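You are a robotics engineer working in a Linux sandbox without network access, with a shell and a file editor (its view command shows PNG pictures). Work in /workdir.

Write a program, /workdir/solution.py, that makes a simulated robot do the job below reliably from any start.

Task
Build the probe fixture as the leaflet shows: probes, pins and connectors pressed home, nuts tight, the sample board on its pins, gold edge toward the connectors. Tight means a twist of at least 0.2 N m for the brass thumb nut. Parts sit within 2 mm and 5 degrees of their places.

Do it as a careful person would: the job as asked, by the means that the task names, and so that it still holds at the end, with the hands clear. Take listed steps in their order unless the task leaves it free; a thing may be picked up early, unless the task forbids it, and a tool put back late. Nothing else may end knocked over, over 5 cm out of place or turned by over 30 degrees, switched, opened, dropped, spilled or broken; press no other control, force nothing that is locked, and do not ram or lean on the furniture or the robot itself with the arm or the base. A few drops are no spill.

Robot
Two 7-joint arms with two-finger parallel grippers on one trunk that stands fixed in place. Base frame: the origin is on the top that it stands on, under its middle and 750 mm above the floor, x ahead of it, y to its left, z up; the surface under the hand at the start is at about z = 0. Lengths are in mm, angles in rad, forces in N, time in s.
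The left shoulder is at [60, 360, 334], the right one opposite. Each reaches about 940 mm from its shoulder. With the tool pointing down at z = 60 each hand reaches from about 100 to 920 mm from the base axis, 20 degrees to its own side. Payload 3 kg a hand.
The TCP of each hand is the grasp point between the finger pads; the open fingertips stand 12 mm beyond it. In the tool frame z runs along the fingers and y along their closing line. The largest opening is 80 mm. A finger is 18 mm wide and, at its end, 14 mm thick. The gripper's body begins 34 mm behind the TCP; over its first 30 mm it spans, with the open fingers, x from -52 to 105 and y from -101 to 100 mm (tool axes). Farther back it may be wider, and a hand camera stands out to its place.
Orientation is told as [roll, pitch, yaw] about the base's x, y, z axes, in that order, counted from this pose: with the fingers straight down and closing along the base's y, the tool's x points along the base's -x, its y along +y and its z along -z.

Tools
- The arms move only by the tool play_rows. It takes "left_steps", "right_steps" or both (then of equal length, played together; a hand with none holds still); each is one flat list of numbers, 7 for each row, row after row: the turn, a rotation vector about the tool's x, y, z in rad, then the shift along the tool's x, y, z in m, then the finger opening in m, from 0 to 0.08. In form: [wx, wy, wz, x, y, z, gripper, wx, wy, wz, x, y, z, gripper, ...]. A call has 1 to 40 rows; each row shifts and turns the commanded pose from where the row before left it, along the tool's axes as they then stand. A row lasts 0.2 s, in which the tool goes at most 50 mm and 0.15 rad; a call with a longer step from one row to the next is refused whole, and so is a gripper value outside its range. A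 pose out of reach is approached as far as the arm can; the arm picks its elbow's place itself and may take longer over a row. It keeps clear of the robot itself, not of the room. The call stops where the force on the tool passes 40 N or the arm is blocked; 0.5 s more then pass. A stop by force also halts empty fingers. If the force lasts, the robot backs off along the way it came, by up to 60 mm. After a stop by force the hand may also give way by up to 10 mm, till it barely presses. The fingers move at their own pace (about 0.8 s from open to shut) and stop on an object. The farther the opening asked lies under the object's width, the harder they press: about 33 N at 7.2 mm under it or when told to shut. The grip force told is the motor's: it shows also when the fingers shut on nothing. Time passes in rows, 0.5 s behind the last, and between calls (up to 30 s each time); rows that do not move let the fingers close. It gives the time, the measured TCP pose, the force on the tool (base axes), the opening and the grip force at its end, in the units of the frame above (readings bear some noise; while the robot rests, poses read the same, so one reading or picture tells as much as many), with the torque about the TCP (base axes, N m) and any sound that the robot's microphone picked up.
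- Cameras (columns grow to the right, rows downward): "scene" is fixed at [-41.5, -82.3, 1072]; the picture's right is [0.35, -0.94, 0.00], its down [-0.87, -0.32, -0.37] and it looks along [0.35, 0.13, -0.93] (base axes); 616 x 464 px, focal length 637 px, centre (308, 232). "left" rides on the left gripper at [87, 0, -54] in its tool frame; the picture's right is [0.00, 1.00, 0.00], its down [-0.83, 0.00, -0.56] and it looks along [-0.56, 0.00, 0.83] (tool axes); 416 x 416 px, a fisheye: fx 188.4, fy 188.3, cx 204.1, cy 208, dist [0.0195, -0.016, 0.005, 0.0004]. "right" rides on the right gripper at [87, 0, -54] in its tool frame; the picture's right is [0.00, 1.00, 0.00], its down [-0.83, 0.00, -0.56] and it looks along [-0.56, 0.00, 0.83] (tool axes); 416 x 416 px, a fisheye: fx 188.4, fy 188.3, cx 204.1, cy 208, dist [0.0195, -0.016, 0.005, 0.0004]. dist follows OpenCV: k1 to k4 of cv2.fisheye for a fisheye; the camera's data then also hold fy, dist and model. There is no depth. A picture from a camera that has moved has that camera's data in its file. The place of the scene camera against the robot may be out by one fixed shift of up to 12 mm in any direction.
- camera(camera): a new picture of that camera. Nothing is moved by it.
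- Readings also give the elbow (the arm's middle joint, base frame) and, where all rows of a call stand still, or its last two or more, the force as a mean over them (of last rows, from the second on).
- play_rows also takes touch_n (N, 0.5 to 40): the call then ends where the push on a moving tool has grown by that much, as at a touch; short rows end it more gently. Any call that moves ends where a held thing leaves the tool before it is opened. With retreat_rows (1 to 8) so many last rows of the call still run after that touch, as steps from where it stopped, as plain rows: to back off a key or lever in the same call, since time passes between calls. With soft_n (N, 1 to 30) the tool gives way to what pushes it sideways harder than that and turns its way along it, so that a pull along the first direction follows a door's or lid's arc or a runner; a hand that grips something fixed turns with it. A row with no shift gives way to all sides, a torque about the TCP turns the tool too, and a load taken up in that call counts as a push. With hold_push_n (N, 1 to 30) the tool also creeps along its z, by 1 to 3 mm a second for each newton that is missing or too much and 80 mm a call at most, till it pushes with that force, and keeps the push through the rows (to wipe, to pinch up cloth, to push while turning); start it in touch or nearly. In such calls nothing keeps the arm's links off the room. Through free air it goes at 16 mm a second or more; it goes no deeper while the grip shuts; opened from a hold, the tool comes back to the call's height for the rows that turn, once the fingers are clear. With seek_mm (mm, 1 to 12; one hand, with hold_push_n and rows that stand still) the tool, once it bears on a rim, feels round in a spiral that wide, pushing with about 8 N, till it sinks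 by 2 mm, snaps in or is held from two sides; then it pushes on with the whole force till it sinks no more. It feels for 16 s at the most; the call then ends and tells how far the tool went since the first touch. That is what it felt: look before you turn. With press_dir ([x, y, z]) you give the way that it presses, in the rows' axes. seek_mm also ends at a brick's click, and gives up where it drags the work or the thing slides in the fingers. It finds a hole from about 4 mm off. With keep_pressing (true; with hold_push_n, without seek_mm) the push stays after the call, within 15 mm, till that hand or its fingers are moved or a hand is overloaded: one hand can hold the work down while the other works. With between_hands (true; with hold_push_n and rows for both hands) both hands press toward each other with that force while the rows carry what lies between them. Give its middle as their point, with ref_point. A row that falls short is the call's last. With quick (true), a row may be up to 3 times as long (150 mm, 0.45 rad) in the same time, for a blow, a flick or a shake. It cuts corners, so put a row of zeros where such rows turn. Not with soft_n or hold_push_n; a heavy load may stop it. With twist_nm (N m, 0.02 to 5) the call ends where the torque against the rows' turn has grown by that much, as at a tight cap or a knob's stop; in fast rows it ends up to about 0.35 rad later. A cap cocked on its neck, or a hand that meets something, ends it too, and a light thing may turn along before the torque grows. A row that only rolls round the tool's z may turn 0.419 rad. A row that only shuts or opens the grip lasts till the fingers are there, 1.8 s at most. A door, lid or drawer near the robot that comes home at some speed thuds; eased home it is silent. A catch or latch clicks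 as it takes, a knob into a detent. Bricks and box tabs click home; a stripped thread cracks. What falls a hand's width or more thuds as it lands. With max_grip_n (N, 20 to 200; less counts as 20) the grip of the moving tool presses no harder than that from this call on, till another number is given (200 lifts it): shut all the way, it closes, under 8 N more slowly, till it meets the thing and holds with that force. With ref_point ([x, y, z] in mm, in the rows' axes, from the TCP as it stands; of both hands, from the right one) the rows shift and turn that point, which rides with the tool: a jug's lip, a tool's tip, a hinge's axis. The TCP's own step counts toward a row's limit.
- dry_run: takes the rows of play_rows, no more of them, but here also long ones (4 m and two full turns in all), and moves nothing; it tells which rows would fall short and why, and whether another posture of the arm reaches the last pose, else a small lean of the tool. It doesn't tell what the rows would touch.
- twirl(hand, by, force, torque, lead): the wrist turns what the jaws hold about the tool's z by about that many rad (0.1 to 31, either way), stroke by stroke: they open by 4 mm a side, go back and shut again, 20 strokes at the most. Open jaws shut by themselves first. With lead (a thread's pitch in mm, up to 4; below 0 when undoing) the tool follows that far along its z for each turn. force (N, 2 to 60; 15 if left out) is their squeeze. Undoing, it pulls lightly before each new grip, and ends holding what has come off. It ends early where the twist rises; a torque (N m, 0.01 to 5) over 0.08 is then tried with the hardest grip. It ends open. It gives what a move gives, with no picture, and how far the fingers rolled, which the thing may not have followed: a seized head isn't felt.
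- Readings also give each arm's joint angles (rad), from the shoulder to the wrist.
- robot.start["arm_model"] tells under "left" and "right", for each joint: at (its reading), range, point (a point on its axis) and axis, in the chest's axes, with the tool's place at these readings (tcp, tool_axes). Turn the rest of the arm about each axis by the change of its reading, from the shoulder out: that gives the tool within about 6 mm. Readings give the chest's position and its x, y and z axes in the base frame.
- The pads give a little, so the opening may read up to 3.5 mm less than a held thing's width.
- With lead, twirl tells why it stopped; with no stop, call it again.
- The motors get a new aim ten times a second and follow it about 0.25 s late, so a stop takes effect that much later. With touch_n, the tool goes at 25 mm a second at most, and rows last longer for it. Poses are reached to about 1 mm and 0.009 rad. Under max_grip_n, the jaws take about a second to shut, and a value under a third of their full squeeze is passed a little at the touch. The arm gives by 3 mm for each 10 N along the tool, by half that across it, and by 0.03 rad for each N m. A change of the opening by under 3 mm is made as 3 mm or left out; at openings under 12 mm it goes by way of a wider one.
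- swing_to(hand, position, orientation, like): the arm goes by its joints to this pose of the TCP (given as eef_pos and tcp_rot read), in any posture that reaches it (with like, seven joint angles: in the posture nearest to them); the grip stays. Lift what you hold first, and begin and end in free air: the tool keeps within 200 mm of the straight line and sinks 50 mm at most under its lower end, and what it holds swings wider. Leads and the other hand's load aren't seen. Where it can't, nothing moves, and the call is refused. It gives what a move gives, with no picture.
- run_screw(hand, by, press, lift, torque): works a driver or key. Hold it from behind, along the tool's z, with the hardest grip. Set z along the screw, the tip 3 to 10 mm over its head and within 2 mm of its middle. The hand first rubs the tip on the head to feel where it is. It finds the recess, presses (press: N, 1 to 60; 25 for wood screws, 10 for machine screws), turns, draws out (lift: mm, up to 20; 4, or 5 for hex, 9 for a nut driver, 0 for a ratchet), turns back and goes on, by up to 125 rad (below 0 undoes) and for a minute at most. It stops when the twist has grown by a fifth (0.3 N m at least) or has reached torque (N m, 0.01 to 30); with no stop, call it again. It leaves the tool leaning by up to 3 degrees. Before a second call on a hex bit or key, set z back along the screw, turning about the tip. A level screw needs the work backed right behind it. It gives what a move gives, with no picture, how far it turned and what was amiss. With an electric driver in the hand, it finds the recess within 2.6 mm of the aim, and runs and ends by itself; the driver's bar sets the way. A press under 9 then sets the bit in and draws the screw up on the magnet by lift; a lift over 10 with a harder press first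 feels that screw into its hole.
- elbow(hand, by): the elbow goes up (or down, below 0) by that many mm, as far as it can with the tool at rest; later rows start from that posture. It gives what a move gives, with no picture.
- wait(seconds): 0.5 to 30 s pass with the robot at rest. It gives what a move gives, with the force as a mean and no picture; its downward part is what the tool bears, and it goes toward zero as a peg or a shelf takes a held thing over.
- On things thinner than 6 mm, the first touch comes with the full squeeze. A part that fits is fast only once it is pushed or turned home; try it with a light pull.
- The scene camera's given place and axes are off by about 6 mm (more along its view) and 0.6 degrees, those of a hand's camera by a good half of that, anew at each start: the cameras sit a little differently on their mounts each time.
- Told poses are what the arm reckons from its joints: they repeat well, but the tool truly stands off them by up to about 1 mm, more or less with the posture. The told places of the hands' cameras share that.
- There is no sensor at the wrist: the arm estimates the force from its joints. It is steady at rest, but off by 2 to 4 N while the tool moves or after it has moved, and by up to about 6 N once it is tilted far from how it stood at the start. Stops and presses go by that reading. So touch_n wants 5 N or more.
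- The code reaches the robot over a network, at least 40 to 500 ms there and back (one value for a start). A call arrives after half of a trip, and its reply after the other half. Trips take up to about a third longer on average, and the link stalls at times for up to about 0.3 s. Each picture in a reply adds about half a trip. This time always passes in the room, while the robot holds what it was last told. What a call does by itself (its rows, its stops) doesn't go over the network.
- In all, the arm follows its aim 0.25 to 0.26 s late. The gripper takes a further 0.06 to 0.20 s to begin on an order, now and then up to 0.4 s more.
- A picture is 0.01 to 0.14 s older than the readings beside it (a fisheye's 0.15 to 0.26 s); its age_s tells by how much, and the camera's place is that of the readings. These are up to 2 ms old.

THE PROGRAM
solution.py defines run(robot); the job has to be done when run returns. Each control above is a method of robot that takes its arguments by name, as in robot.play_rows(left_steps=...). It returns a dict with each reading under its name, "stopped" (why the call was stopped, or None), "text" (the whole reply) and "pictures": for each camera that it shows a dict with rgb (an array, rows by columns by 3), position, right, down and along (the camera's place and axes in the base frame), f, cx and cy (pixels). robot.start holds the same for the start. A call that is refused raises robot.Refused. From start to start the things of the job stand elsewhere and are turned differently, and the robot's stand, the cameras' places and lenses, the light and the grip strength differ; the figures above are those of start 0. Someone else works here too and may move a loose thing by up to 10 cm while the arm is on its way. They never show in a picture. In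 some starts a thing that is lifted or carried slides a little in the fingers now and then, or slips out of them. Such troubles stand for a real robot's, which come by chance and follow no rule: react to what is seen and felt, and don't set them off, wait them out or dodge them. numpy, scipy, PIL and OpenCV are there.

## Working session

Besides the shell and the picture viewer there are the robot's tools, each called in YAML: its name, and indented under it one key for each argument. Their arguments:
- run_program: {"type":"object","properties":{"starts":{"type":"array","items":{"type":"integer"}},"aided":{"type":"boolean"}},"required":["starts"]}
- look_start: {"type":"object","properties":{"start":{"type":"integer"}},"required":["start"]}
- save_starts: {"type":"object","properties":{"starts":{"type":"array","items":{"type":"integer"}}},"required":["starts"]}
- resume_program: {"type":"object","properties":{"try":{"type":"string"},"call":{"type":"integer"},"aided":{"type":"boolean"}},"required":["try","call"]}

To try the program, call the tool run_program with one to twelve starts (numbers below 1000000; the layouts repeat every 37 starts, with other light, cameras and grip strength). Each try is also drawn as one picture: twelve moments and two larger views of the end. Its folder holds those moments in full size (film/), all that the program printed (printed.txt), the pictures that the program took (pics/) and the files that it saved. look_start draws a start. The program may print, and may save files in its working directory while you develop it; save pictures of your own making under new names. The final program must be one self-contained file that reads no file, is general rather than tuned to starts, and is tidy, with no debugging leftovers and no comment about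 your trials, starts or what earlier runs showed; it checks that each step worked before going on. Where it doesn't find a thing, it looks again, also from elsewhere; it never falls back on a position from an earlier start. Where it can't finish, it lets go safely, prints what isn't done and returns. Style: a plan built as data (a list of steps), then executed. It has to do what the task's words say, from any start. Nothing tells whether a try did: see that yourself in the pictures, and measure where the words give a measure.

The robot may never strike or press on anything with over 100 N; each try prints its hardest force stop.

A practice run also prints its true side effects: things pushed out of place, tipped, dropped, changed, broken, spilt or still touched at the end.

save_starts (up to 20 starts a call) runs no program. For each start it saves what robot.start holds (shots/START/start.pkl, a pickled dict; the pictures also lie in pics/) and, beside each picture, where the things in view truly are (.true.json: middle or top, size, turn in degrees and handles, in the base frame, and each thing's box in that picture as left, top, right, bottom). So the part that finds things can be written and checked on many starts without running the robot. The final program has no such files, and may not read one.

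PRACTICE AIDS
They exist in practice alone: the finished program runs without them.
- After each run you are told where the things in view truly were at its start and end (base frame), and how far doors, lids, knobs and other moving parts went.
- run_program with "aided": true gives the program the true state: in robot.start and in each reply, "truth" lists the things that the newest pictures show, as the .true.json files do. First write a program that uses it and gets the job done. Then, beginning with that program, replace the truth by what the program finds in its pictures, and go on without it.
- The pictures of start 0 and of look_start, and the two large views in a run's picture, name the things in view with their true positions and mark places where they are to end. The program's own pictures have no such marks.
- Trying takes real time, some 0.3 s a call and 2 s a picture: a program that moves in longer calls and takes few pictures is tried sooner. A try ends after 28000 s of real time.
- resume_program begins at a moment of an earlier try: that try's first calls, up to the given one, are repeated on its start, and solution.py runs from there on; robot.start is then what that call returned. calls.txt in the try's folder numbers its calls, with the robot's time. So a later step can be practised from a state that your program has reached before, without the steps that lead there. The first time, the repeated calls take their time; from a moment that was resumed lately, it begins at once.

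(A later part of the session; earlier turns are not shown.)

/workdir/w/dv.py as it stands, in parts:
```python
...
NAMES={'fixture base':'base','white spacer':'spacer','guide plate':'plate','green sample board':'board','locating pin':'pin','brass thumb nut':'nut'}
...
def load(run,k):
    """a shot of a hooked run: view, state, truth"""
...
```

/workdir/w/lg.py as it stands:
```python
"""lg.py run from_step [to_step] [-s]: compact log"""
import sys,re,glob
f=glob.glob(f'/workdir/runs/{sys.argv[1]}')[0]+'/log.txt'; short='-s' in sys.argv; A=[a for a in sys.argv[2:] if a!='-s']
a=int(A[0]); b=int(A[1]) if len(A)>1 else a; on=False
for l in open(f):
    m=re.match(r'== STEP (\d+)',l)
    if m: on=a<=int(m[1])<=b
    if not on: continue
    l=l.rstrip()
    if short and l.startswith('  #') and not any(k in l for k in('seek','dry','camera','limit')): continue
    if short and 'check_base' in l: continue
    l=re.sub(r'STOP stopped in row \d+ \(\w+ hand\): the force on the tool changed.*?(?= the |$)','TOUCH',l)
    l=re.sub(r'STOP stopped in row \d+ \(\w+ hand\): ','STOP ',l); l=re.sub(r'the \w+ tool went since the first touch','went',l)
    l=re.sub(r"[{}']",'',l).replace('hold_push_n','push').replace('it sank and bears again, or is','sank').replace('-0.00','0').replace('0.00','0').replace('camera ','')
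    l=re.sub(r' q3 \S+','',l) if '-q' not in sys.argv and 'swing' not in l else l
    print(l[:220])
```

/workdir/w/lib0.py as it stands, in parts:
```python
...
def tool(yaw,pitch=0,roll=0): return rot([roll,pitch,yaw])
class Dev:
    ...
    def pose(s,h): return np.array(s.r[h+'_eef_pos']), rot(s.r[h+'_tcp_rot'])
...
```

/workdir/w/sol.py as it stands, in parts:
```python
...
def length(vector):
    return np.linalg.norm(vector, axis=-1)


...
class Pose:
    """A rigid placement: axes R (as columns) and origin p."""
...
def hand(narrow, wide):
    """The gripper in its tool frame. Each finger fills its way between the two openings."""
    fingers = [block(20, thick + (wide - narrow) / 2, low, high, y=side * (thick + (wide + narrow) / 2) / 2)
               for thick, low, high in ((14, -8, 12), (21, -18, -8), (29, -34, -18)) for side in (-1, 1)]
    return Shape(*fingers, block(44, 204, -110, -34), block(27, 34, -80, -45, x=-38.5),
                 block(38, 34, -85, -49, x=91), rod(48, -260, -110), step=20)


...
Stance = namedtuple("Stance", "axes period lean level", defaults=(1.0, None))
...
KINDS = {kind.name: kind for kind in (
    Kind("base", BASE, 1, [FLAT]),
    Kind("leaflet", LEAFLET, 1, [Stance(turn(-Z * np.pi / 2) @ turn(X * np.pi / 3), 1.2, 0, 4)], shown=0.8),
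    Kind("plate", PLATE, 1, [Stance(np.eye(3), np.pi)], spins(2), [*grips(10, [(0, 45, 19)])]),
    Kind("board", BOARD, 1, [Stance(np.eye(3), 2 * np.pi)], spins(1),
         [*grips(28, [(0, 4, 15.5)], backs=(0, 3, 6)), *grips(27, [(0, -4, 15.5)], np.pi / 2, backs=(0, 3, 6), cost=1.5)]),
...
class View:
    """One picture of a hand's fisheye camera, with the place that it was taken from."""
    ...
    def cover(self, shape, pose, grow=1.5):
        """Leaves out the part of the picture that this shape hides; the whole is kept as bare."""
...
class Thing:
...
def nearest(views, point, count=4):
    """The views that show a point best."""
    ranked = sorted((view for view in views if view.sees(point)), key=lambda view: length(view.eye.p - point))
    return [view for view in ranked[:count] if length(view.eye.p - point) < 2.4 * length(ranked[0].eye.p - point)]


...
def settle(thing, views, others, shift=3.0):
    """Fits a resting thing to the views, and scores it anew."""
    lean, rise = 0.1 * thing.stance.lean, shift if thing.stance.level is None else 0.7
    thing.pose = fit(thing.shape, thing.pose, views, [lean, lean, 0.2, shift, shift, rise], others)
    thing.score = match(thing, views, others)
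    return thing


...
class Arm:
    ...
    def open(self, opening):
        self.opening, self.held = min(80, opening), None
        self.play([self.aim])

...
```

View /workdir/w/m.png

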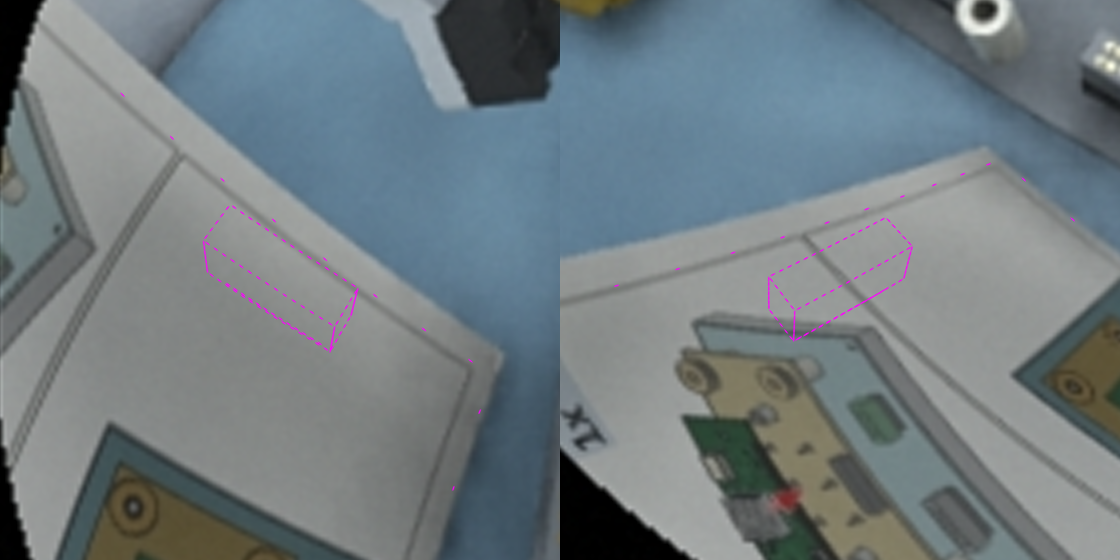

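```bash
cd /workdir/w; python3 lg.py 024_start6 12 12 | sed -n '3,10p;17,24p' | cut -c1-150; python3 lg.py 024_start9 10 10 | grep -v "shot\|check_base" | cut -c1-170 | head -48; cat > t51.py <<'E'
"""rack scores: true against wrong"""
from dv import *
import re
for run in sys.argv[1:]:
    n=16; last=pickle.load(open(f'/workdir/runs/{run}/shots/{n-1}.pkl','rb')); views=[]; T={}
    for k in range(n):
        s=pickle.load(open(f'/workdir/runs/{run}/shots/{k}.pkl','rb')); d=last['state']['arms'][s['side']=='left']; tool=Pose(*s['pose'])
        v=View(s['pic'],tool@Pose(*d['mount']),d['white']); v.cover(hand(s['gap'],s['gap']),tool,grow=0.5); views.append(v)
        for t in s['truth'] or []: T[(t['name'],tuple(t['centre']))]=t
    known=load(run,n-1).things; tray=[t for t in known if t.kind.name=='tray'][0]; good=[]; bad=[]
    for kind in KINDS.values():
        for place in kind.racks:
            th=Thing(kind.shape,tray.pose@Pose(p=place),kind,Stance(np.eye(3),0,0,place[2])); settle(th,nearest(views,th.middle),known,1.0)
            U=[u for u in T.values() if NAMES.get(u['name'],u['name'])==kind.name]
            if not U: continue
            ok=any(length((th.middle-u['centre'])[:2])<3 and u['tilt']<5 for u in U); (good if ok else bad).append((round(th.score,2),kind.name))
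    print(run,'true',sorted(good)[:3],'wrong',sorted(bad)[-2:])
E
export OMP_NUM_THREADS=1; python3 t51.py 024_start{2,3,5,6,7,8} > a.txt & python3 t51.py 024_start{9,10,12,20,24,26} > b.txt; wait; cat a.txt b.txt | sed 's/np.float64//g'
```

```text
  #268 504s r 20r  (379.6,-9.7,89.3) (0.01,0,0.69) F (-0,-0,0) Mz-0.02 o29.7 g0 q7 0.28
  #269 504s right shot 61
   grasp: spacer 0.38 (380.7,-10.5,22.5) t0.1 y38.9 TRUE (381,-10,22) t0 y-90
  #270 506s r 2r  (380.3,-10.0,67.2) (0.01,0,0.68) F (-0,0,-1) Mz0.11 o29.7 g0 q7 0.32
  #271 508s r 5r touch_n: 6 (381.2,-9.4,48.1) (0.01,0,0.68) F (0,0,0) Mz0.05 o29.7 g0 q7 0.34 TOUCH
  #272 510s r 3r touch_n: 6 (381.0,-9.8,48.1) (0.01,0,0.68) F (0,0,0) Mz0.16 o29.7 g0 q7 0.34 TOUCH
  #273 511s r 1r  (380.9,-9.7,48.2) (0.01,0,0.68) F (0,0,-1) Mz0.16 o29.7 g0 q7 0.35
  #274 513s r 5r  (380.0,-9.9,102.6) (0.01,0,0.68) F (0,0,-2) Mz-0.16 o29.7 g0 q7 0.27
NOTE spacer 0.49 (381.3,-9.8,21.6) t0.0 y-5.8 TRUE (381,-10,22) t0 y-90
WAY 1.0 spacer (381.3,-9.8,21.6) t0.0 y-5.8 | r c0.8 g0.0 w17 t0 z34 play13 | r c0.2 g0.0 w17 t0 z62 play7
  #282 531s r 18r  (379.9,-10.4,89.1) (0.01,0,-2.73) F (-0,1,-0) Mz0.01 o30.5 g0 q7 -2.47
  #283 531s right shot 64
   grasp: spacer 0.49 (380.1,-9.8,21.7) t0.2 y-155.6 TRUE (381,-10,22) t0 y-90
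  #284 533s r 2r  (380.4,-9.4,67.1) (0.01,0,-2.72) F (-1,1,-0) Mz0.09 o30.5 g0 q7 -2.42
  #285 535s r 5r touch_n: 6 (380.6,-9.9,48.2) (0.01,0,-2.72) F (1,1,0) Mz-0.03 o30.5 g0 q7 -2.38 TOUCH
  #286 536s r 3r touch_n: 6 (380.6,-9.3,48.2) (0,0,-2.72) F (0,-0,1) Mz-0.03 o30.5 g0 q7 -2.38 TOUCH
== STEP 10 the green connector at (45, -66) after call 446 at 1091s
WAY 24.3 green connector (450.6,-201.7,13.7) t90.0 y32.8 | r c7.3 g0.0SNATCH w29 t1 z21 play4 | RELAY
  #447 1106s cpu7 l 26r  (260.3,740.3,340.1) (0,0,0) F (-1,1,0) Mz0.38 o79.5 g0 q7 -0.87
  #449 1112s r 20r  (463.6,-193.4,77.6) (0.02,0,0.52) F (0,1,1) Mz-0.03 o33.3 g0 q7 -0.08
   grasp: green connector 0.64 (450.3,-201.4,13.7) t90.0 y31.9
  #451 1114s r 2r  (464.3,-193.3,55.2) (0.02,-0.01,0.50) F (-1,1,2) Mz0.10 o33.3 g0 q7 -0.04
  #452 1117s r 5r touch_n: 6 (464.5,-192.6,21.9) (0.02,-0.01,0.50) F (-1,1,2) Mz0.23 o33.3 g0 q7 -0.01
  #453 1119s r 1r  (464.5,-192.7,21.9) (0.02,-0.01,0.50) F (-0,1,2) Mz0.23 o27.4 g28 q7 -0.01
  #454 1120s r 4r  (464.6,-192.9,51.7) (0.02,-0.01,0.50) F (0,1,-1) Mz0.08 o27.4 g28 q7 -0.04
DO set_down
  #456 1128s r 25r  (125.2,17.7,66.6) (0.01,-0.01,2.59) F (1,1,-0) Mz0.02 o27.1 g28 q7 -0.98
  #457 1132s r 19r touch_n: 6 (125.6,19.5,15.1) (0.01,-0.01,2.59) F (-1,1,2) Mz0.10 o27.1 g28 q7 -0.80 STOP the force on the tool change
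  #458 1135s r 3r touch_n: 6 (125.7,18.7,14.9) (0.02,-0.01,2.59) F (0,1,1) Mz0.13 o27.1 g28 q7 -0.80 TOUCH
  #459 1137s r 1r  (125.7,18.7,14.8) (0.01,-0.01,2.59) F (0,1,0) Mz0.14 o34.0 g0 q7 -0.80
  #460 1138s r 4r  (125.8,18.7,64.7) (0.01,-0.01,2.59) F (-0,1,-1) Mz-0.12 o34.0 g0 q7 -0.96
MISHAP the green connector was laid where it can be gripped better
DO hunt
  #462 1142s r 9r  (132.7,18.6,110.2) (-0.01,0,2.62) F (-1,2,2) Mz0.07 o79.5 g0 q7 -1.22
  #464 1144s r 2r  (132.8,19.1,160.2) (-0.01,0,2.62) F (1,2,1) Mz-0.07 o79.5 g0 q7 -1.40
  #465 1146s r swing_to hand: right, position: [133.1769691259028, 19.21510099880689, 160.0], orientation: [0.0, 0.0, 2.6179938779914944], like: [1.3804241072638663, -0.1
  #467 1152s r 18r  (147.4,22.5,110.0) (0,0,1.05) F (1,1,0) Mz0.05 o79.5 g0 q7 0.32
NOTE green connector 0.61 (141.1,10.3,6.7) t86.9 y151.6
WAY 12.2 green connector (141.1,10.3,6.7) t86.9 y151.6 | r c1.7 g2.2 w34 t3 z14 play13 | l c0.8 g0.0 w13 t0 z62 play7 HANDOVER
  #470 1168s r 31r  (139.5,9.4,68.4) (0.02,0.05,-2.06) F (-1,-1,2) Mz0 o46.5 g0 q7 -2.71
   grasp: green connector 0.65 (140.2,9.7,6.7) t87.1 y153.1
  #472 1171s r 2r  (139.4,9.5,46.0) (0.02,0.05,-2.04) F (-1,-0,2) Mz-0.05 o46.5 g0 q7 -2.69
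  #473 1174s r 5r touch_n: 6 (141.4,11.1,13.7) (0.02,0.05,-2.04) F (-0,1,2) Mz0.06 o46.9 g1 q7 -2.67 TOUCH
  #474 1175s r 1r  (141.4,11.1,14.0) (0.02,0.05,-2.04) F (-1,-0,2) Mz0.05 o33.3 g27 q7 -2.67
  #475 1177s r 5r  (141.9,10.9,43.4) (0.02,0.05,-2.04) F (0,1,0) Mz-0.22 o33.3 g28 q7 -2.68
DO hand_over
  #477 1183s r 20r  (349.7,-0.1,259.2) (-1.18,0.36,-2.78) F (-2,2,2) Mz-0.23 o33.3 g28 q7 -3.55
HOLD (345.3,5.2,255.4) t69.9 y150.9 tcp in part (0.1,7.2,17.3) lean (-91.2,0.0) best 0.52
  #480 1194s l 37r  (407.0,30.0,278.2) (0.84,-1.04,2.63) F (1,7,-1) Mz1.33 o23.4 g0 q7 -2.94
  #482 1197s l 2r  (395.5,23.4,276.2) (0.89,-1.04,2.63) F (19,12,9) Mz2.61 o23.4 g0 q7 -2.94
  #483 1198s l 6r touch_n: 6 (393.1,22.2,275.2) (0.89,-1.04,2.65) F (-5,1,-2) Mz0.81 o23.4 g0 q7 -2.95 TOUCH
  #484 1200s l 6r touch_n: 6 (391.0,21.3,274.6) (0.87,-1.03,2.65) F (-4,-0,-1) Mz0.76 o23.4 g0 q7 -2.95 TOUCH
  #485 1201s l 1r  (390.9,22.0,274.6) (0.87,-1.04,2.64) F (-4,0,-1) Mz0.83 o23.4 g0 q7 -2.94
  #486 1203s l 5r  (438.7,40.3,293.3) (0.86,-1.04,2.65) F (-6,-1,-2) Mz0.53 o23.4 g0 q7 -2.92
MISHAP the fingers didnt get hold of the green connector
DO set_down
  #487 1212s l 37r  (266.0,741.4,343.7) (0.01,0,-0.01) F (-2,-1,0) Mz0.14 o23.4 g0 q7 -0.89
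  #488 1213s r 1r  (336.1,-2.2,255.3) (-1.21,0.39,-2.85) F (1,0,1) Mz-0.19 o33.3 g28 q7 -3.58
  #489 1215s r swing_to hand: right, position: [349.97899433300955, 07001888996806621, 259.94398488802557], orientation: [-1.1831996401397156, 0.361367123906708, -2.78452
  #491 1221s r 24r  (141.3,12.6,63.3) (0,0,2.70) F (-1,3,1) Mz-0.01 o33.3 g28 q7 -1.36
  #492 1226s r 19r touch_n: 6 (141.1,13.0,14.0) (0,0,2.69) F (0,3,2) Mz0.06 o33.3 g28 q7 -1.36 STOP the force on the tool change
  #493 1228s r 2r touch_n: 6 (141.2,13.0,14.0) (0,0,2.69) F (2,4,2) Mz0.05 o33.3 g28 q7 -1.36 TOUCH
  #494 1229s r 1r  (141.2,13.0,14.0) (0,0,2.69) F (2,3,2) Mz0.06 o40.3 g0 q7 -1.36
  #495 1231s r 4r  (141.4,12.4,64.4) (0,0,2.69) F (-0,2,0) Mz-0.24 o40.3 g0 q7 -1.35
024_start2 true [((0.41), 'pin'), ((0.43), 'red probe'), ((0.45), 'pin')] wrong [((0.0), 'red probe'), ((0.05), 'grey connector')]
024_start3 true [((0.44), 'pin'), ((0.45), 'red probe'), ((0.46), 'blue probe')] wrong [((0.0), 'red probe'), ((0.08), 'grey connector')]
024_start5 true [((0.32), 'grey connector'), ((0.33), 'blue probe'), ((0.33), 'red probe')] wrong [((0.0), 'red probe'), ((0.0), 'red probe')]
024_start6 true [((0.44), 'pin'), ((0.46), 'blue probe'), ((0.46), 'blue probe')] wrong [((0.0), 'red probe'), ((0.0), 'red probe')]
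024_start7 true [((0.26), 'blue probe'), ((0.31), 'grey connector'), ((0.41), 'blue probe')] wrong [((0.0), 'red probe'), ((0.0), 'red probe')]
024_start8 true [((0.38), 'grey connector'), ((0.4), 'pin'), ((0.42), 'blue probe')] wrong [((0.0), 'red probe'), ((0.0), 'red probe')]
024_start9 true [((0.36), 'pin'), ((0.41), 'pin'), ((0.42), 'red probe')] wrong [((0.0), 'red probe'), ((0.09), 'grey connector')]
024_start10 true [((0.42), 'blue probe'), ((0.44), 'pin'), ((0.49), 'blue probe')] wrong [((0.0), 'red probe'), ((0.07), 'grey connector')]
024_start12 true [((0.4), 'grey connector'), ((0.41), 'pin'), ((0.43), 'pin')] wrong [((0.0), 'red probe'), ((0.0), 'red probe')]
024_start20 true [((0.36), 'pin'), ((0.41), 'blue probe'), ((0.41), 'pin')] wrong [((0.0), 'red probe'), ((0.09), 'grey connector')]
024_start24 true [((0.39), 'grey connector'), ((0.44), 'blue probe'), ((0.45), 'red probe')] wrong [((0.0), 'red probe'), ((0.0), 'red probe')]
024_start26 true [((0.45), 'pin'), ((0.47), 'red probe'), ((0.5), 'blue probe')] wrong [((0.0), 'red probe'), ((0.11), 'grey connector')]
```

```bash
cd /workdir/w; wc -l src/*.py; cat src/10_head.py src/20_shape.py src/30_models.py
```

```text
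   96 src/10_head.py
  117 src/20_shape.py
  157 src/30_models.py
  178 src/40_view.py
  221 src/50_match.py
  154 src/60_arm.py
  135 src/70_plan.py
  207 src/80_bench.py
  307 src/85_job.py
   37 src/90_plan.py
 1609 total
"""Builds the probe fixture with two arms and their hand cameras.

Lengths are in mm and angles in rad. Things are modelled as a few rods and blocks, whose
edges and colours are matched to the pictures. PLAN, at the end, lists the steps of the job.
"""
from collections import namedtuple
from copy import copy
from dataclasses import dataclass, replace
from functools import lru_cache
from itertools import product

import cv2
import numpy as np
from scipy.spatial.transform import Rotation

# ---------------------------------------------------------------- geometry

X, Y, Z = np.eye(3)


def turn(vector):
    return Rotation.from_rotvec(vector).as_matrix()


def turn_of(matrix):
    return Rotation.from_matrix(matrix).as_rotvec()


def length(vector):
    return np.linalg.norm(vector, axis=-1)


def unit(vector):
    return vector / (length(vector)[..., None] + 1e-9)


def beyond(vector, leeway):
    """The part of a vector that exceeds the leeway."""
    return unit(vector) * max(0, length(vector) - leeway)


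def wrap(angle, period=2 * np.pi):
    return (angle + period / 2) % period - period / 2


def spread(low, high, step):
    """The middles of equal pieces of low..high, none longer than step."""
    count = max(1, int(np.ceil((high - low) / step)))
    return low + (np.arange(count) + 0.5) * (high - low) / count


class Pose:
    """A rigid placement: axes R (as columns) and origin p."""

    def __init__(self, R=np.eye(3), p=(0, 0, 0)):
        self.R, self.p = np.array(R, float), np.array(p, float)

    def __call__(self, points):
        return np.asarray(points) @ self.R.T + self.p

    def __matmul__(self, other):
        return Pose(self.R @ other.R, self(other.p))

    def __add__(self, shift):
        return Pose(self.R, self.p + shift)

    def inverse(self):
        return Pose(self.R.T, -self.R.T @ self.p)

    def turned(self, vector, pivot):
        R = turn(vector)
        return Pose(R @ self.R, R @ (self.p - pivot) + pivot)

    @property
    def yaw(self):
        return np.arctan2(self.R[1, 0], self.R[0, 0])


def tool_axes(yaw, pitch=0.0, roll=0.0):
    return Rotation.from_euler("xyz", [roll, pitch, yaw]).as_matrix() @ np.diag([-1.0, 1, -1])


def tilt_of(direction):
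    """The turn that takes the vertical to a direction."""
    return unit(np.cross(Z, direction)) * np.arccos(np.clip(direction[2], -1, 1))


def angle_between(one, other):
    return np.arccos(np.clip(((one.R * other.R).sum() - 1) / 2, -1, 1))


def around(point, reach):
    """A square area: least and most x, then y."""
    return point[0] - reach, point[0] + reach, point[1] - reach, point[1] + reach


# ---------------------------------------------------------------- shapes

Solid = namedtuple("Solid", "middle half round colour")


def rod(radius, low, high, colour=None, x=0, y=0):
    return Solid((x, y, (low + high) / 2), (radius, radius, (high - low) / 2), True, colour)


def block(long, wide, low, high, colour=None, x=0, y=0):
    return Solid((x, y, (low + high) / 2), (long / 2, wide / 2, (high - low) / 2), False, colour)


def hole(radius, level, x=0, y=0):
    return rod(radius, level, level, None, x, y)


def edges_of(solid, step):
    """Rows of: place (3), direction (3), the two faces' normals (3, 3), radius, angle from the eye."""
    middle, half, none = np.array(solid.middle, float), np.array(solid.half, float), np.zeros(3)
    if solid.round:
        for side, angle in product((-1, 1) if half[2] else (1 if middle[2] else -1,), spread(0, 2 * np.pi, min(1.0, step / half[0]))):
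            yield [*(middle + side * half[2] * Z), *none, *(side * Z), *none, half[0], angle]
        for side, level in product((-1, 1) if half[2] else (), spread(-half[2], half[2], step)):
            yield [*(middle + level * Z), *Z, *Z, *-Z, half[0], side * np.pi / 2]
        return
    for (i, j, k), a, b in product(((0, 1, 2), (1, 2, 0), (2, 0, 1)), (-1, 1), (-1, 1)):
        along, first, second = np.eye(3)[i], a * np.eye(3)[j], b * np.eye(3)[k]
        for t in spread(-half[i], half[i], step * max(1, half[i] / 30)) if half[i] > 2 else ():
            yield [*(middle + t * along + (first + second) * half), *along, *first, *second, 0, 0]


def points_in(solid, step, reach=1.0):
    """A grid of points through the solid, out to the given share of its size."""
    lines = [np.linspace(-h, h, int(np.ceil(2 * h / step)) + 1) for h in np.array(solid.half) * reach]
    grid = np.array(list(product(*lines)))
    if solid.round:
        grid[:, :2] *= np.minimum(1, solid.half[0] * reach / (length(grid[:, :2]) + 1e-9))[:, None]
    return grid + solid.middle


class Shape:
    """Rods along z and blocks, in a thing's own frame. The first solid is its main body."""

    def __init__(self, *solids, step=3.0, middle=None):
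        self.solids = solids
        self.bulk = [s for s in solids if s.half[2] > 0]
        self.middles = np.array([s.middle for s in self.bulk], float)
        self.halves = np.array([s.half for s in self.bulk], float)
        self.round = np.array([s.round for s in self.bulk])
        self.middle = np.array(middle or solids[0].middle, float)
        self.radius = (length(self.middles - self.middle) + length(self.halves)).max()
        self.edges = np.array([row for s in solids for row in edges_of(s, step)], np.float32)
        alike = np.hstack([self.edges[:, 3:13], (self.edges[:, 13] * self.edges[:, 5])[:, None]])
        self.groups = np.concatenate([[0], np.cumsum(np.diff(alike, axis=0).any(1))])
        cloud = np.vstack([points_in(s, max(5, step / 3)) for s in self.bulk])
        self.cloud = cloud[self.gap(cloud) > -0.5]
        self.core = points_in(solids[0], max(4, max(solids[0].half) / 3), 0.6)
        spots = [(p, s.colour) for s in self.bulk if s.colour
                 for p in points_in(s, max(6, max(s.half) / 3), 0.7 if max(s.half) > 10 else 0.55)]
        self.spots = np.array([p for p, _ in spots], np.float32).reshape(-1, 3)
        self.tints = np.array([colour for _, colour in spots])

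    def outline(self, eye, stride=1):
        """Edge points, their directions and which face the eye, for eyes (n, 3) in the own frame."""
        place, direction, first, second = (self.edges[::stride, i:i + 3] for i in (0, 3, 6, 9))
        radius, angle = self.edges[::stride, 12:13], self.edges[::stride, 13]
        sight = eye[:, None] - place
        bearing = np.arctan2(sight[..., 1], sight[..., 0]) + angle
        cos, sin = np.cos(bearing), np.sin(bearing)
        outward, onward = np.stack([cos, sin, 0 * cos], -1), np.stack([-sin, cos, 0 * cos], -1)
        rim = ~direction.any(1)
        facing = ((sight * first).sum(-1) > 0) | ((sight * second).sum(-1) > 0) | (rim & (np.cos(angle) > 0))
        return place + radius * outward, direction + rim[:, None] * onward, facing

    def entries(self, eye, points, grow=0.0):
        """For each point and solid: at what share of the way from the eye the solid is entered."""
        start, way = eye - self.middles, (points - eye)[:, None] + 1e-7
        half = self.halves + grow
        ends = np.stack([(-half - start) / way, (half - start) / way])
        enter, leave = ends.min(0).max(-1), ends.max(0).min(-1)
        a, b = (way[..., :2] ** 2).sum(-1), (way * start)[..., :2].sum(-1)
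        square = b * b - a * ((start[:, :2] ** 2).sum(-1) - half[:, 0] ** 2)
        root = np.sqrt(np.abs(square)) * np.sign(square)
        enter = np.where(self.round, np.maximum(enter, (-b - root) / a), enter)
        leave = np.where(self.round, np.minimum(leave, (-b + root) / a), leave)
        return np.where((enter < leave) & (enter > 0), enter, np.inf)

    def tints_seen(self, eye):
        """For each coloured spot: the colour that the eye meets on the way to it, and where."""
        entries = self.entries(eye, self.spots)
        fronts = eye + np.minimum(entries.min(1), 1)[:, None] * (self.spots - eye)
        return np.array([solid.colour or "" for solid in self.bulk])[entries.argmin(1)], fronts

    def from_above(self, axes):
        """A copy without the edges and spots that mostly lie hidden when it rests with these axes."""
        eyes = self.middle + np.array([[110 * np.cos(a), 110 * np.sin(a), 200] for a in np.arange(12) * np.pi / 6]) @ axes
        points, _, facing = self.outline(eyes)
        shown = np.array([(self.entries(eye, row, -0.4) >= 1).all(1) for eye, row in zip(eyes, points)])
        spots = np.mean([self.tints_seen(eye)[0] == self.tints for eye in eyes], 0) > 0.45
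        seen = copy(self)
        seen.edges = self.edges[(shown & facing).sum(0) > 0.6 * facing.sum(0)]
        seen.spots, seen.tints = self.spots[spots], self.tints[spots]
        return seen

    def lowest(self, pose):
        return (self.middles @ pose.R[2] - self.halves @ np.abs(pose.R[2])).min() + pose.p[2]

    def gap(self, points):
        """The distance of each point from the shape; below zero inside it."""
        offset = np.abs(np.asarray(points)[:, None] - self.middles)
        over = offset - self.halves
        over[:, self.round, 0] = length(offset[:, self.round, :2]) - self.halves[self.round, 0]
        over[:, self.round, 1] = -np.inf
        return (length(np.maximum(over, 0)) + np.minimum(over.max(-1), 0)).min(1)


# ---------------------------------------------------------------- the things

# Colours against the gripper's white: log(R/G), log(B/G), leeway in both, least and most brightness.
COLOURS = {
    "red": (0.88, -0.07, 0.5, 0.3, 0.2, 2), "blue": (-0.37, 0.48, 0.3, 0.22, 0.2, 2),
    "green": (-0.65, -0.42, 0.45, 0.27, 0.2, 2), "brass": (0.18, -0.6, 0.17, 0.3, 0.2, 2),
    "yellow": (0.12, -0.42, 0.14, 0.2, 0.4, 2), "cyan": (-0.19, 0.03, 0.1, 0.06, 0.55, 2),
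    "white": (0.03, -0.06, 0.09, 0.08, 0.65, 2), "grey": (-0.02, 0.0, 0.11, 0.12, 0.3, 0.95),
    "steel": (-0.1, 0.02, 0.24, 0.15, 0.12, 2), "black": (0, 0, 0.4, 0.4, 0.01, 0.47),
    "paper": (0.03, -0.04, 0.11, 0.09, 0.4, 2), "cloth": (0.15, -0.85, 0.15, 0.25, 0.3, 2),
}
FAINT_EDGE = 0.025

BASE_TOP, SOCKET_TOP, STUD_TOP = 35, 46, 79
SOCKETS = {"red": [(-28, 3), (28, 3), (28, 37)], "blue": [(0, 3), (-28, 37), (0, 37)]}
BUSHINGS = [(-56, 20), (56, 20)]
STUDS = [(-86, -18), (86, 58), (86, -18), (-86, 58)]

BASE = Shape(
    block(227, 168, 0, BASE_TOP, "cyan"),
    *[solid for colour, places in SOCKETS.items() for x, y in places
      for solid in (rod(5, BASE_TOP, SOCKET_TOP, colour, x, y), hole(2, SOCKET_TOP, x, y))],
    *[solid for x, y in BUSHINGS for solid in (rod(7, BASE_TOP, SOCKET_TOP, None, x, y), hole(3.7, SOCKET_TOP, x, y))],
    *[rod(3.9, BASE_TOP, STUD_TOP, None, x, y) for x, y in STUDS],
    block(40, 10, BASE_TOP, SOCKET_TOP, "black", -45, -66), block(30, 10, BASE_TOP, SOCKET_TOP, "black", 45, -66), step=4)

PROBE_RACKS = list(product((-75, -25, 25), (-92, -46), [9]))
PIN_RACKS = [(75, -92, 9), (75, -46, 9)]
CONNECTOR_RACKS = {44: (-45, 92, 11), 34: (47, 92, 11)}
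TRAY = Shape(
    block(200, 230, 0, 7, "grey"), *[rod(5.8, 7, 19, "black", x, y) for x, y, _ in PROBE_RACKS],
    *[rod(8, 7, 19, "black", x, y) for x, y, _ in PIN_RACKS], *[rod(3, 7, 19, None, x, 46) for x in (-75, -25, 25, 75)],
    *[block(long + 1.4, 14.3, 7, 21, "black", x, y) for long, (x, y, _) in CONNECTOR_RACKS.items()], step=4)

PLATE = Shape(
    block(204, 104, 0, 5, "yellow"), *[block(42.6, 9, 5, 18, "black", y=side * 45) for side in (-1, 1)],
    *[hole(4.1, 5, x, y - 20) for x, y in STUDS], *[hole(6.3, 5, x, y - 20) for x, y in BUSHINGS],
    *[hole(2.3, 5, x, y - 20) for places in SOCKETS.values() for x, y in places], step=4)
BOARD = Shape(
    block(136, 55.6, 0, 2.2, "green"), block(26.4, 27.8, 2.2, 18.3, "black", y=4),
    block(102.6, 6.8, 1.8, 2.7, "yellow", y=-24.4), block(18.5, 12.6, 2.2, 11.5, "white", 34, 15),
    *[hole(2.5, 2.2, x, y - 20) for x, y in BUSHINGS], step=4)
LEAFLET = Shape(block(420, 305, -2, 0, "paper", y=152.5), step=3, middle=(0, 30, -1))
LEAFLET_STAND = Shape(block(420, 305, -140, 0, "paper", y=152.5), step=50)
PIN = Shape(rod(5.9, 10, 47, "steel"), rod(3.5, 0.5, 10), rod(2.2, 47, 55))
SPACER = Shape(rod(8.8, 0, 29, "white"), hole(4.1, 29), hole(4.1, 0))
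NUT = Shape(rod(12.4, 4, 15.4, "brass"), rod(7.5, 0, 4, "brass"), hole(4.2, 15.4), hole(4.2, 0))


def probe(colour):
    return Shape(rod(5.4, 10, 24, colour), rod(1.5, 1.2, 10), rod(1.4, 24, 44))


def connector(long, colour):
    return Shape(block(long - 0.4, 12.7, 8.5, 28, colour), block(long - 7.5, 6, 0, 8.5, "black"))


@lru_cache(None)
def hand(narrow, wide):
    """The gripper in its tool frame. Each finger fills its way between the two openings."""
    fingers = [block(20, thick + (wide - narrow) / 2, low, high, y=side * (thick + (wide + narrow) / 2) / 2)
               for thick, low, high in ((14, -8, 12), (21, -18, -8), (29, -34, -18)) for side in (-1, 1)]
    return Shape(*fingers, block(44, 204, -110, -34), block(27, 34, -80, -45, x=-38.5),
                 block(38, 34, -85, -49, x=91), rod(48, -260, -110), step=20)


MOUNT = Pose(Rotation.from_euler("zy", [np.pi / 2, -0.5968]).as_matrix(), (86.55, 0, -53.35))
PADS = Shape(*[block(17.8, 9, -6.3, 8.6, "black", y=side * 44.5) for side in (-1, 1)], step=2)

# A way to rest: its axes, the turn about the vertical after which it looks the same (0: any),
# how far it may lean and, where that is certain, the level of its foot.
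Stance = namedtuple("Stance", "axes period lean level", defaults=(1.0, None))

# A way to be held: the tool's pose in the part's frame, the width between the pads, and how poor a hold it is
# (None: a makeshift, in which the part shifts as the fingers shut).
Grip = namedtuple("Grip", "pose width cost")


def tipped(*degrees, axis=Y):
    return [Stance(turn(axis * np.radians(angle)), 2 * np.pi) for angle in degrees]


def grips(width, points, yaw=0.0, pitch=0.0, roll=0.0, backs=(0, 3.5), cost=0.0):
    """Grips at each of the points, best first: leaning or not, drawn back or not, the camera on either side."""
    leans = np.radians([0, 15, -15, 30, -30, 45, -45])
    for (rank, point), lean, back, way in product(enumerate(points), leans, backs, (0, np.pi)):
        R = tool_axes(yaw, pitch, roll) @ turn(lean * Y) @ turn(way * Z)
        yield Grip(Pose(R, point - back * R[:, 2]), width, cost + 0.7 * rank + 3 * abs(lean) + 0.25 * back)


def side_grips(width, *levels, yaw=0.0, cost=0.5):
    return grips(width, [level * Z for level in levels], yaw, np.pi / 2, backs=(0, 4, 7), cost=cost)


def spins(count):
    return [Pose(turn(2 * np.pi * i / count * Z)) for i in range(count)]


@dataclass(eq=False)
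class Kind:
    """twins: the turns that leave it as it was; racks: its places on the tray; shown: the share of it that shows."""
    name: str
    shape: Shape
    count: int
    stances: list
    twins: list = ()
    grips: list = ()
    racks: list = ()
    shown: float = 1.0

    def __post_init__(self):
        def fits(grip):
            fingers = hand(grip.width + 5, grip.width + 12)
            return (fingers.gap(grip.pose.inverse()(self.shape.cloud)).min() > 0.5
                    and self.shape.gap(grip.pose(fingers.cloud)).min() > 0.3)

        self.round = self.shape.solids[0].round
        self.grips = sorted(filter(fits, self.grips), key=lambda grip: grip.cost)


def probe_kind(colour):
    return Kind(f"{colour} probe", probe(colour), 3, tipped(90, 45, 135), spins(24),
                [*grips(11, [24.5 * Z], backs=(0, 2.5, 5)), *side_grips(11, 17, 6)], PROBE_RACKS)


def connector_kind(colour, long):
    along = [x * X for x in (0, long / 2 - 9, 9 - long / 2)]
    return Kind(f"{colour} connector", connector(long, colour), 1,
                [Stance(np.eye(3), np.pi, 0.2), *tipped(90, 45, axis=X), *tipped(90, 180, 45), *tipped(135, axis=X)], spins(2),
                [*grips(13, [25 * Z + x for x in along], backs=(0, 3, 6)), *grips(long, [25 * Z], np.pi / 2, cost=1),
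                 *side_grips(long, 16, 11, yaw=np.pi / 2), *grips(13, [12 * Z + along[2]], pitch=np.pi / 2, cost=1),
                 *grips(13, [12 * Z], pitch=np.pi, cost=1), *grips(long, [12 * Z], np.pi / 2, np.pi, cost=1),
                 *grips(28, [14 * Z + x for x in along], roll=np.pi / 2, backs=(4, 7), cost=1)],
                [CONNECTOR_RACKS[long]])


FLAT = Stance(np.eye(3), 2 * np.pi, 0, 0)
KINDS = {kind.name: kind for kind in (
    Kind("base", BASE, 1, [FLAT]),
    Kind("leaflet", LEAFLET, 1, [Stance(turn(-Z * np.pi / 2) @ turn(X * np.pi / 3), 1.2, 0, 4)], shown=0.8),
    Kind("plate", PLATE, 1, [Stance(np.eye(3), np.pi)], spins(2), [*grips(10, [(0, 45, 19)])]),
    Kind("board", BOARD, 1, [Stance(np.eye(3), 2 * np.pi)], spins(1),
         [*grips(28, [(0, 4, 15.5)], backs=(0, 3, 6)), *grips(27, [(0, -4, 15.5)], np.pi / 2, backs=(0, 3, 6), cost=1.5)]),
    Kind("tray", TRAY, 1, [FLAT], shown=0.45),
    probe_kind("red"), probe_kind("blue"),
    Kind("pin", PIN, 2, tipped(90, 45, 135), spins(24),
         [*grips(12, [36 * Z, 42 * Z]), *side_grips(12, 28, 16)], PIN_RACKS),
    Kind("nut", NUT, 4, [Stance(np.eye(3), 0, 0.3), *tipped(90, 40, 135, 180)], spins(24),
         [*grips(25, [15.5 * Z]), *side_grips(25, 10), *grips(25, [2.5 * Z], pitch=np.pi, cost=1)]),
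    Kind("spacer", SPACER, 4, [Stance(np.eye(3), 0, 0.1), Stance(turn(Y * np.pi / 2), np.pi), *tipped(35)],
         spins(24) + [Pose(turn(np.pi * Y), 29 * Z) @ spin for spin in spins(24)],
         [*grips(17, [27 * Z, 30 * Z]), *side_grips(17, 14.5, 6),
          *grips(29, [(x, 0, 14.5) for x in (0, 5, -5)], roll=np.pi / 2, backs=(4,), cost=1)], shown=0.7),
    connector_kind("green", 34), connector_kind("grey", 44),
)}
```

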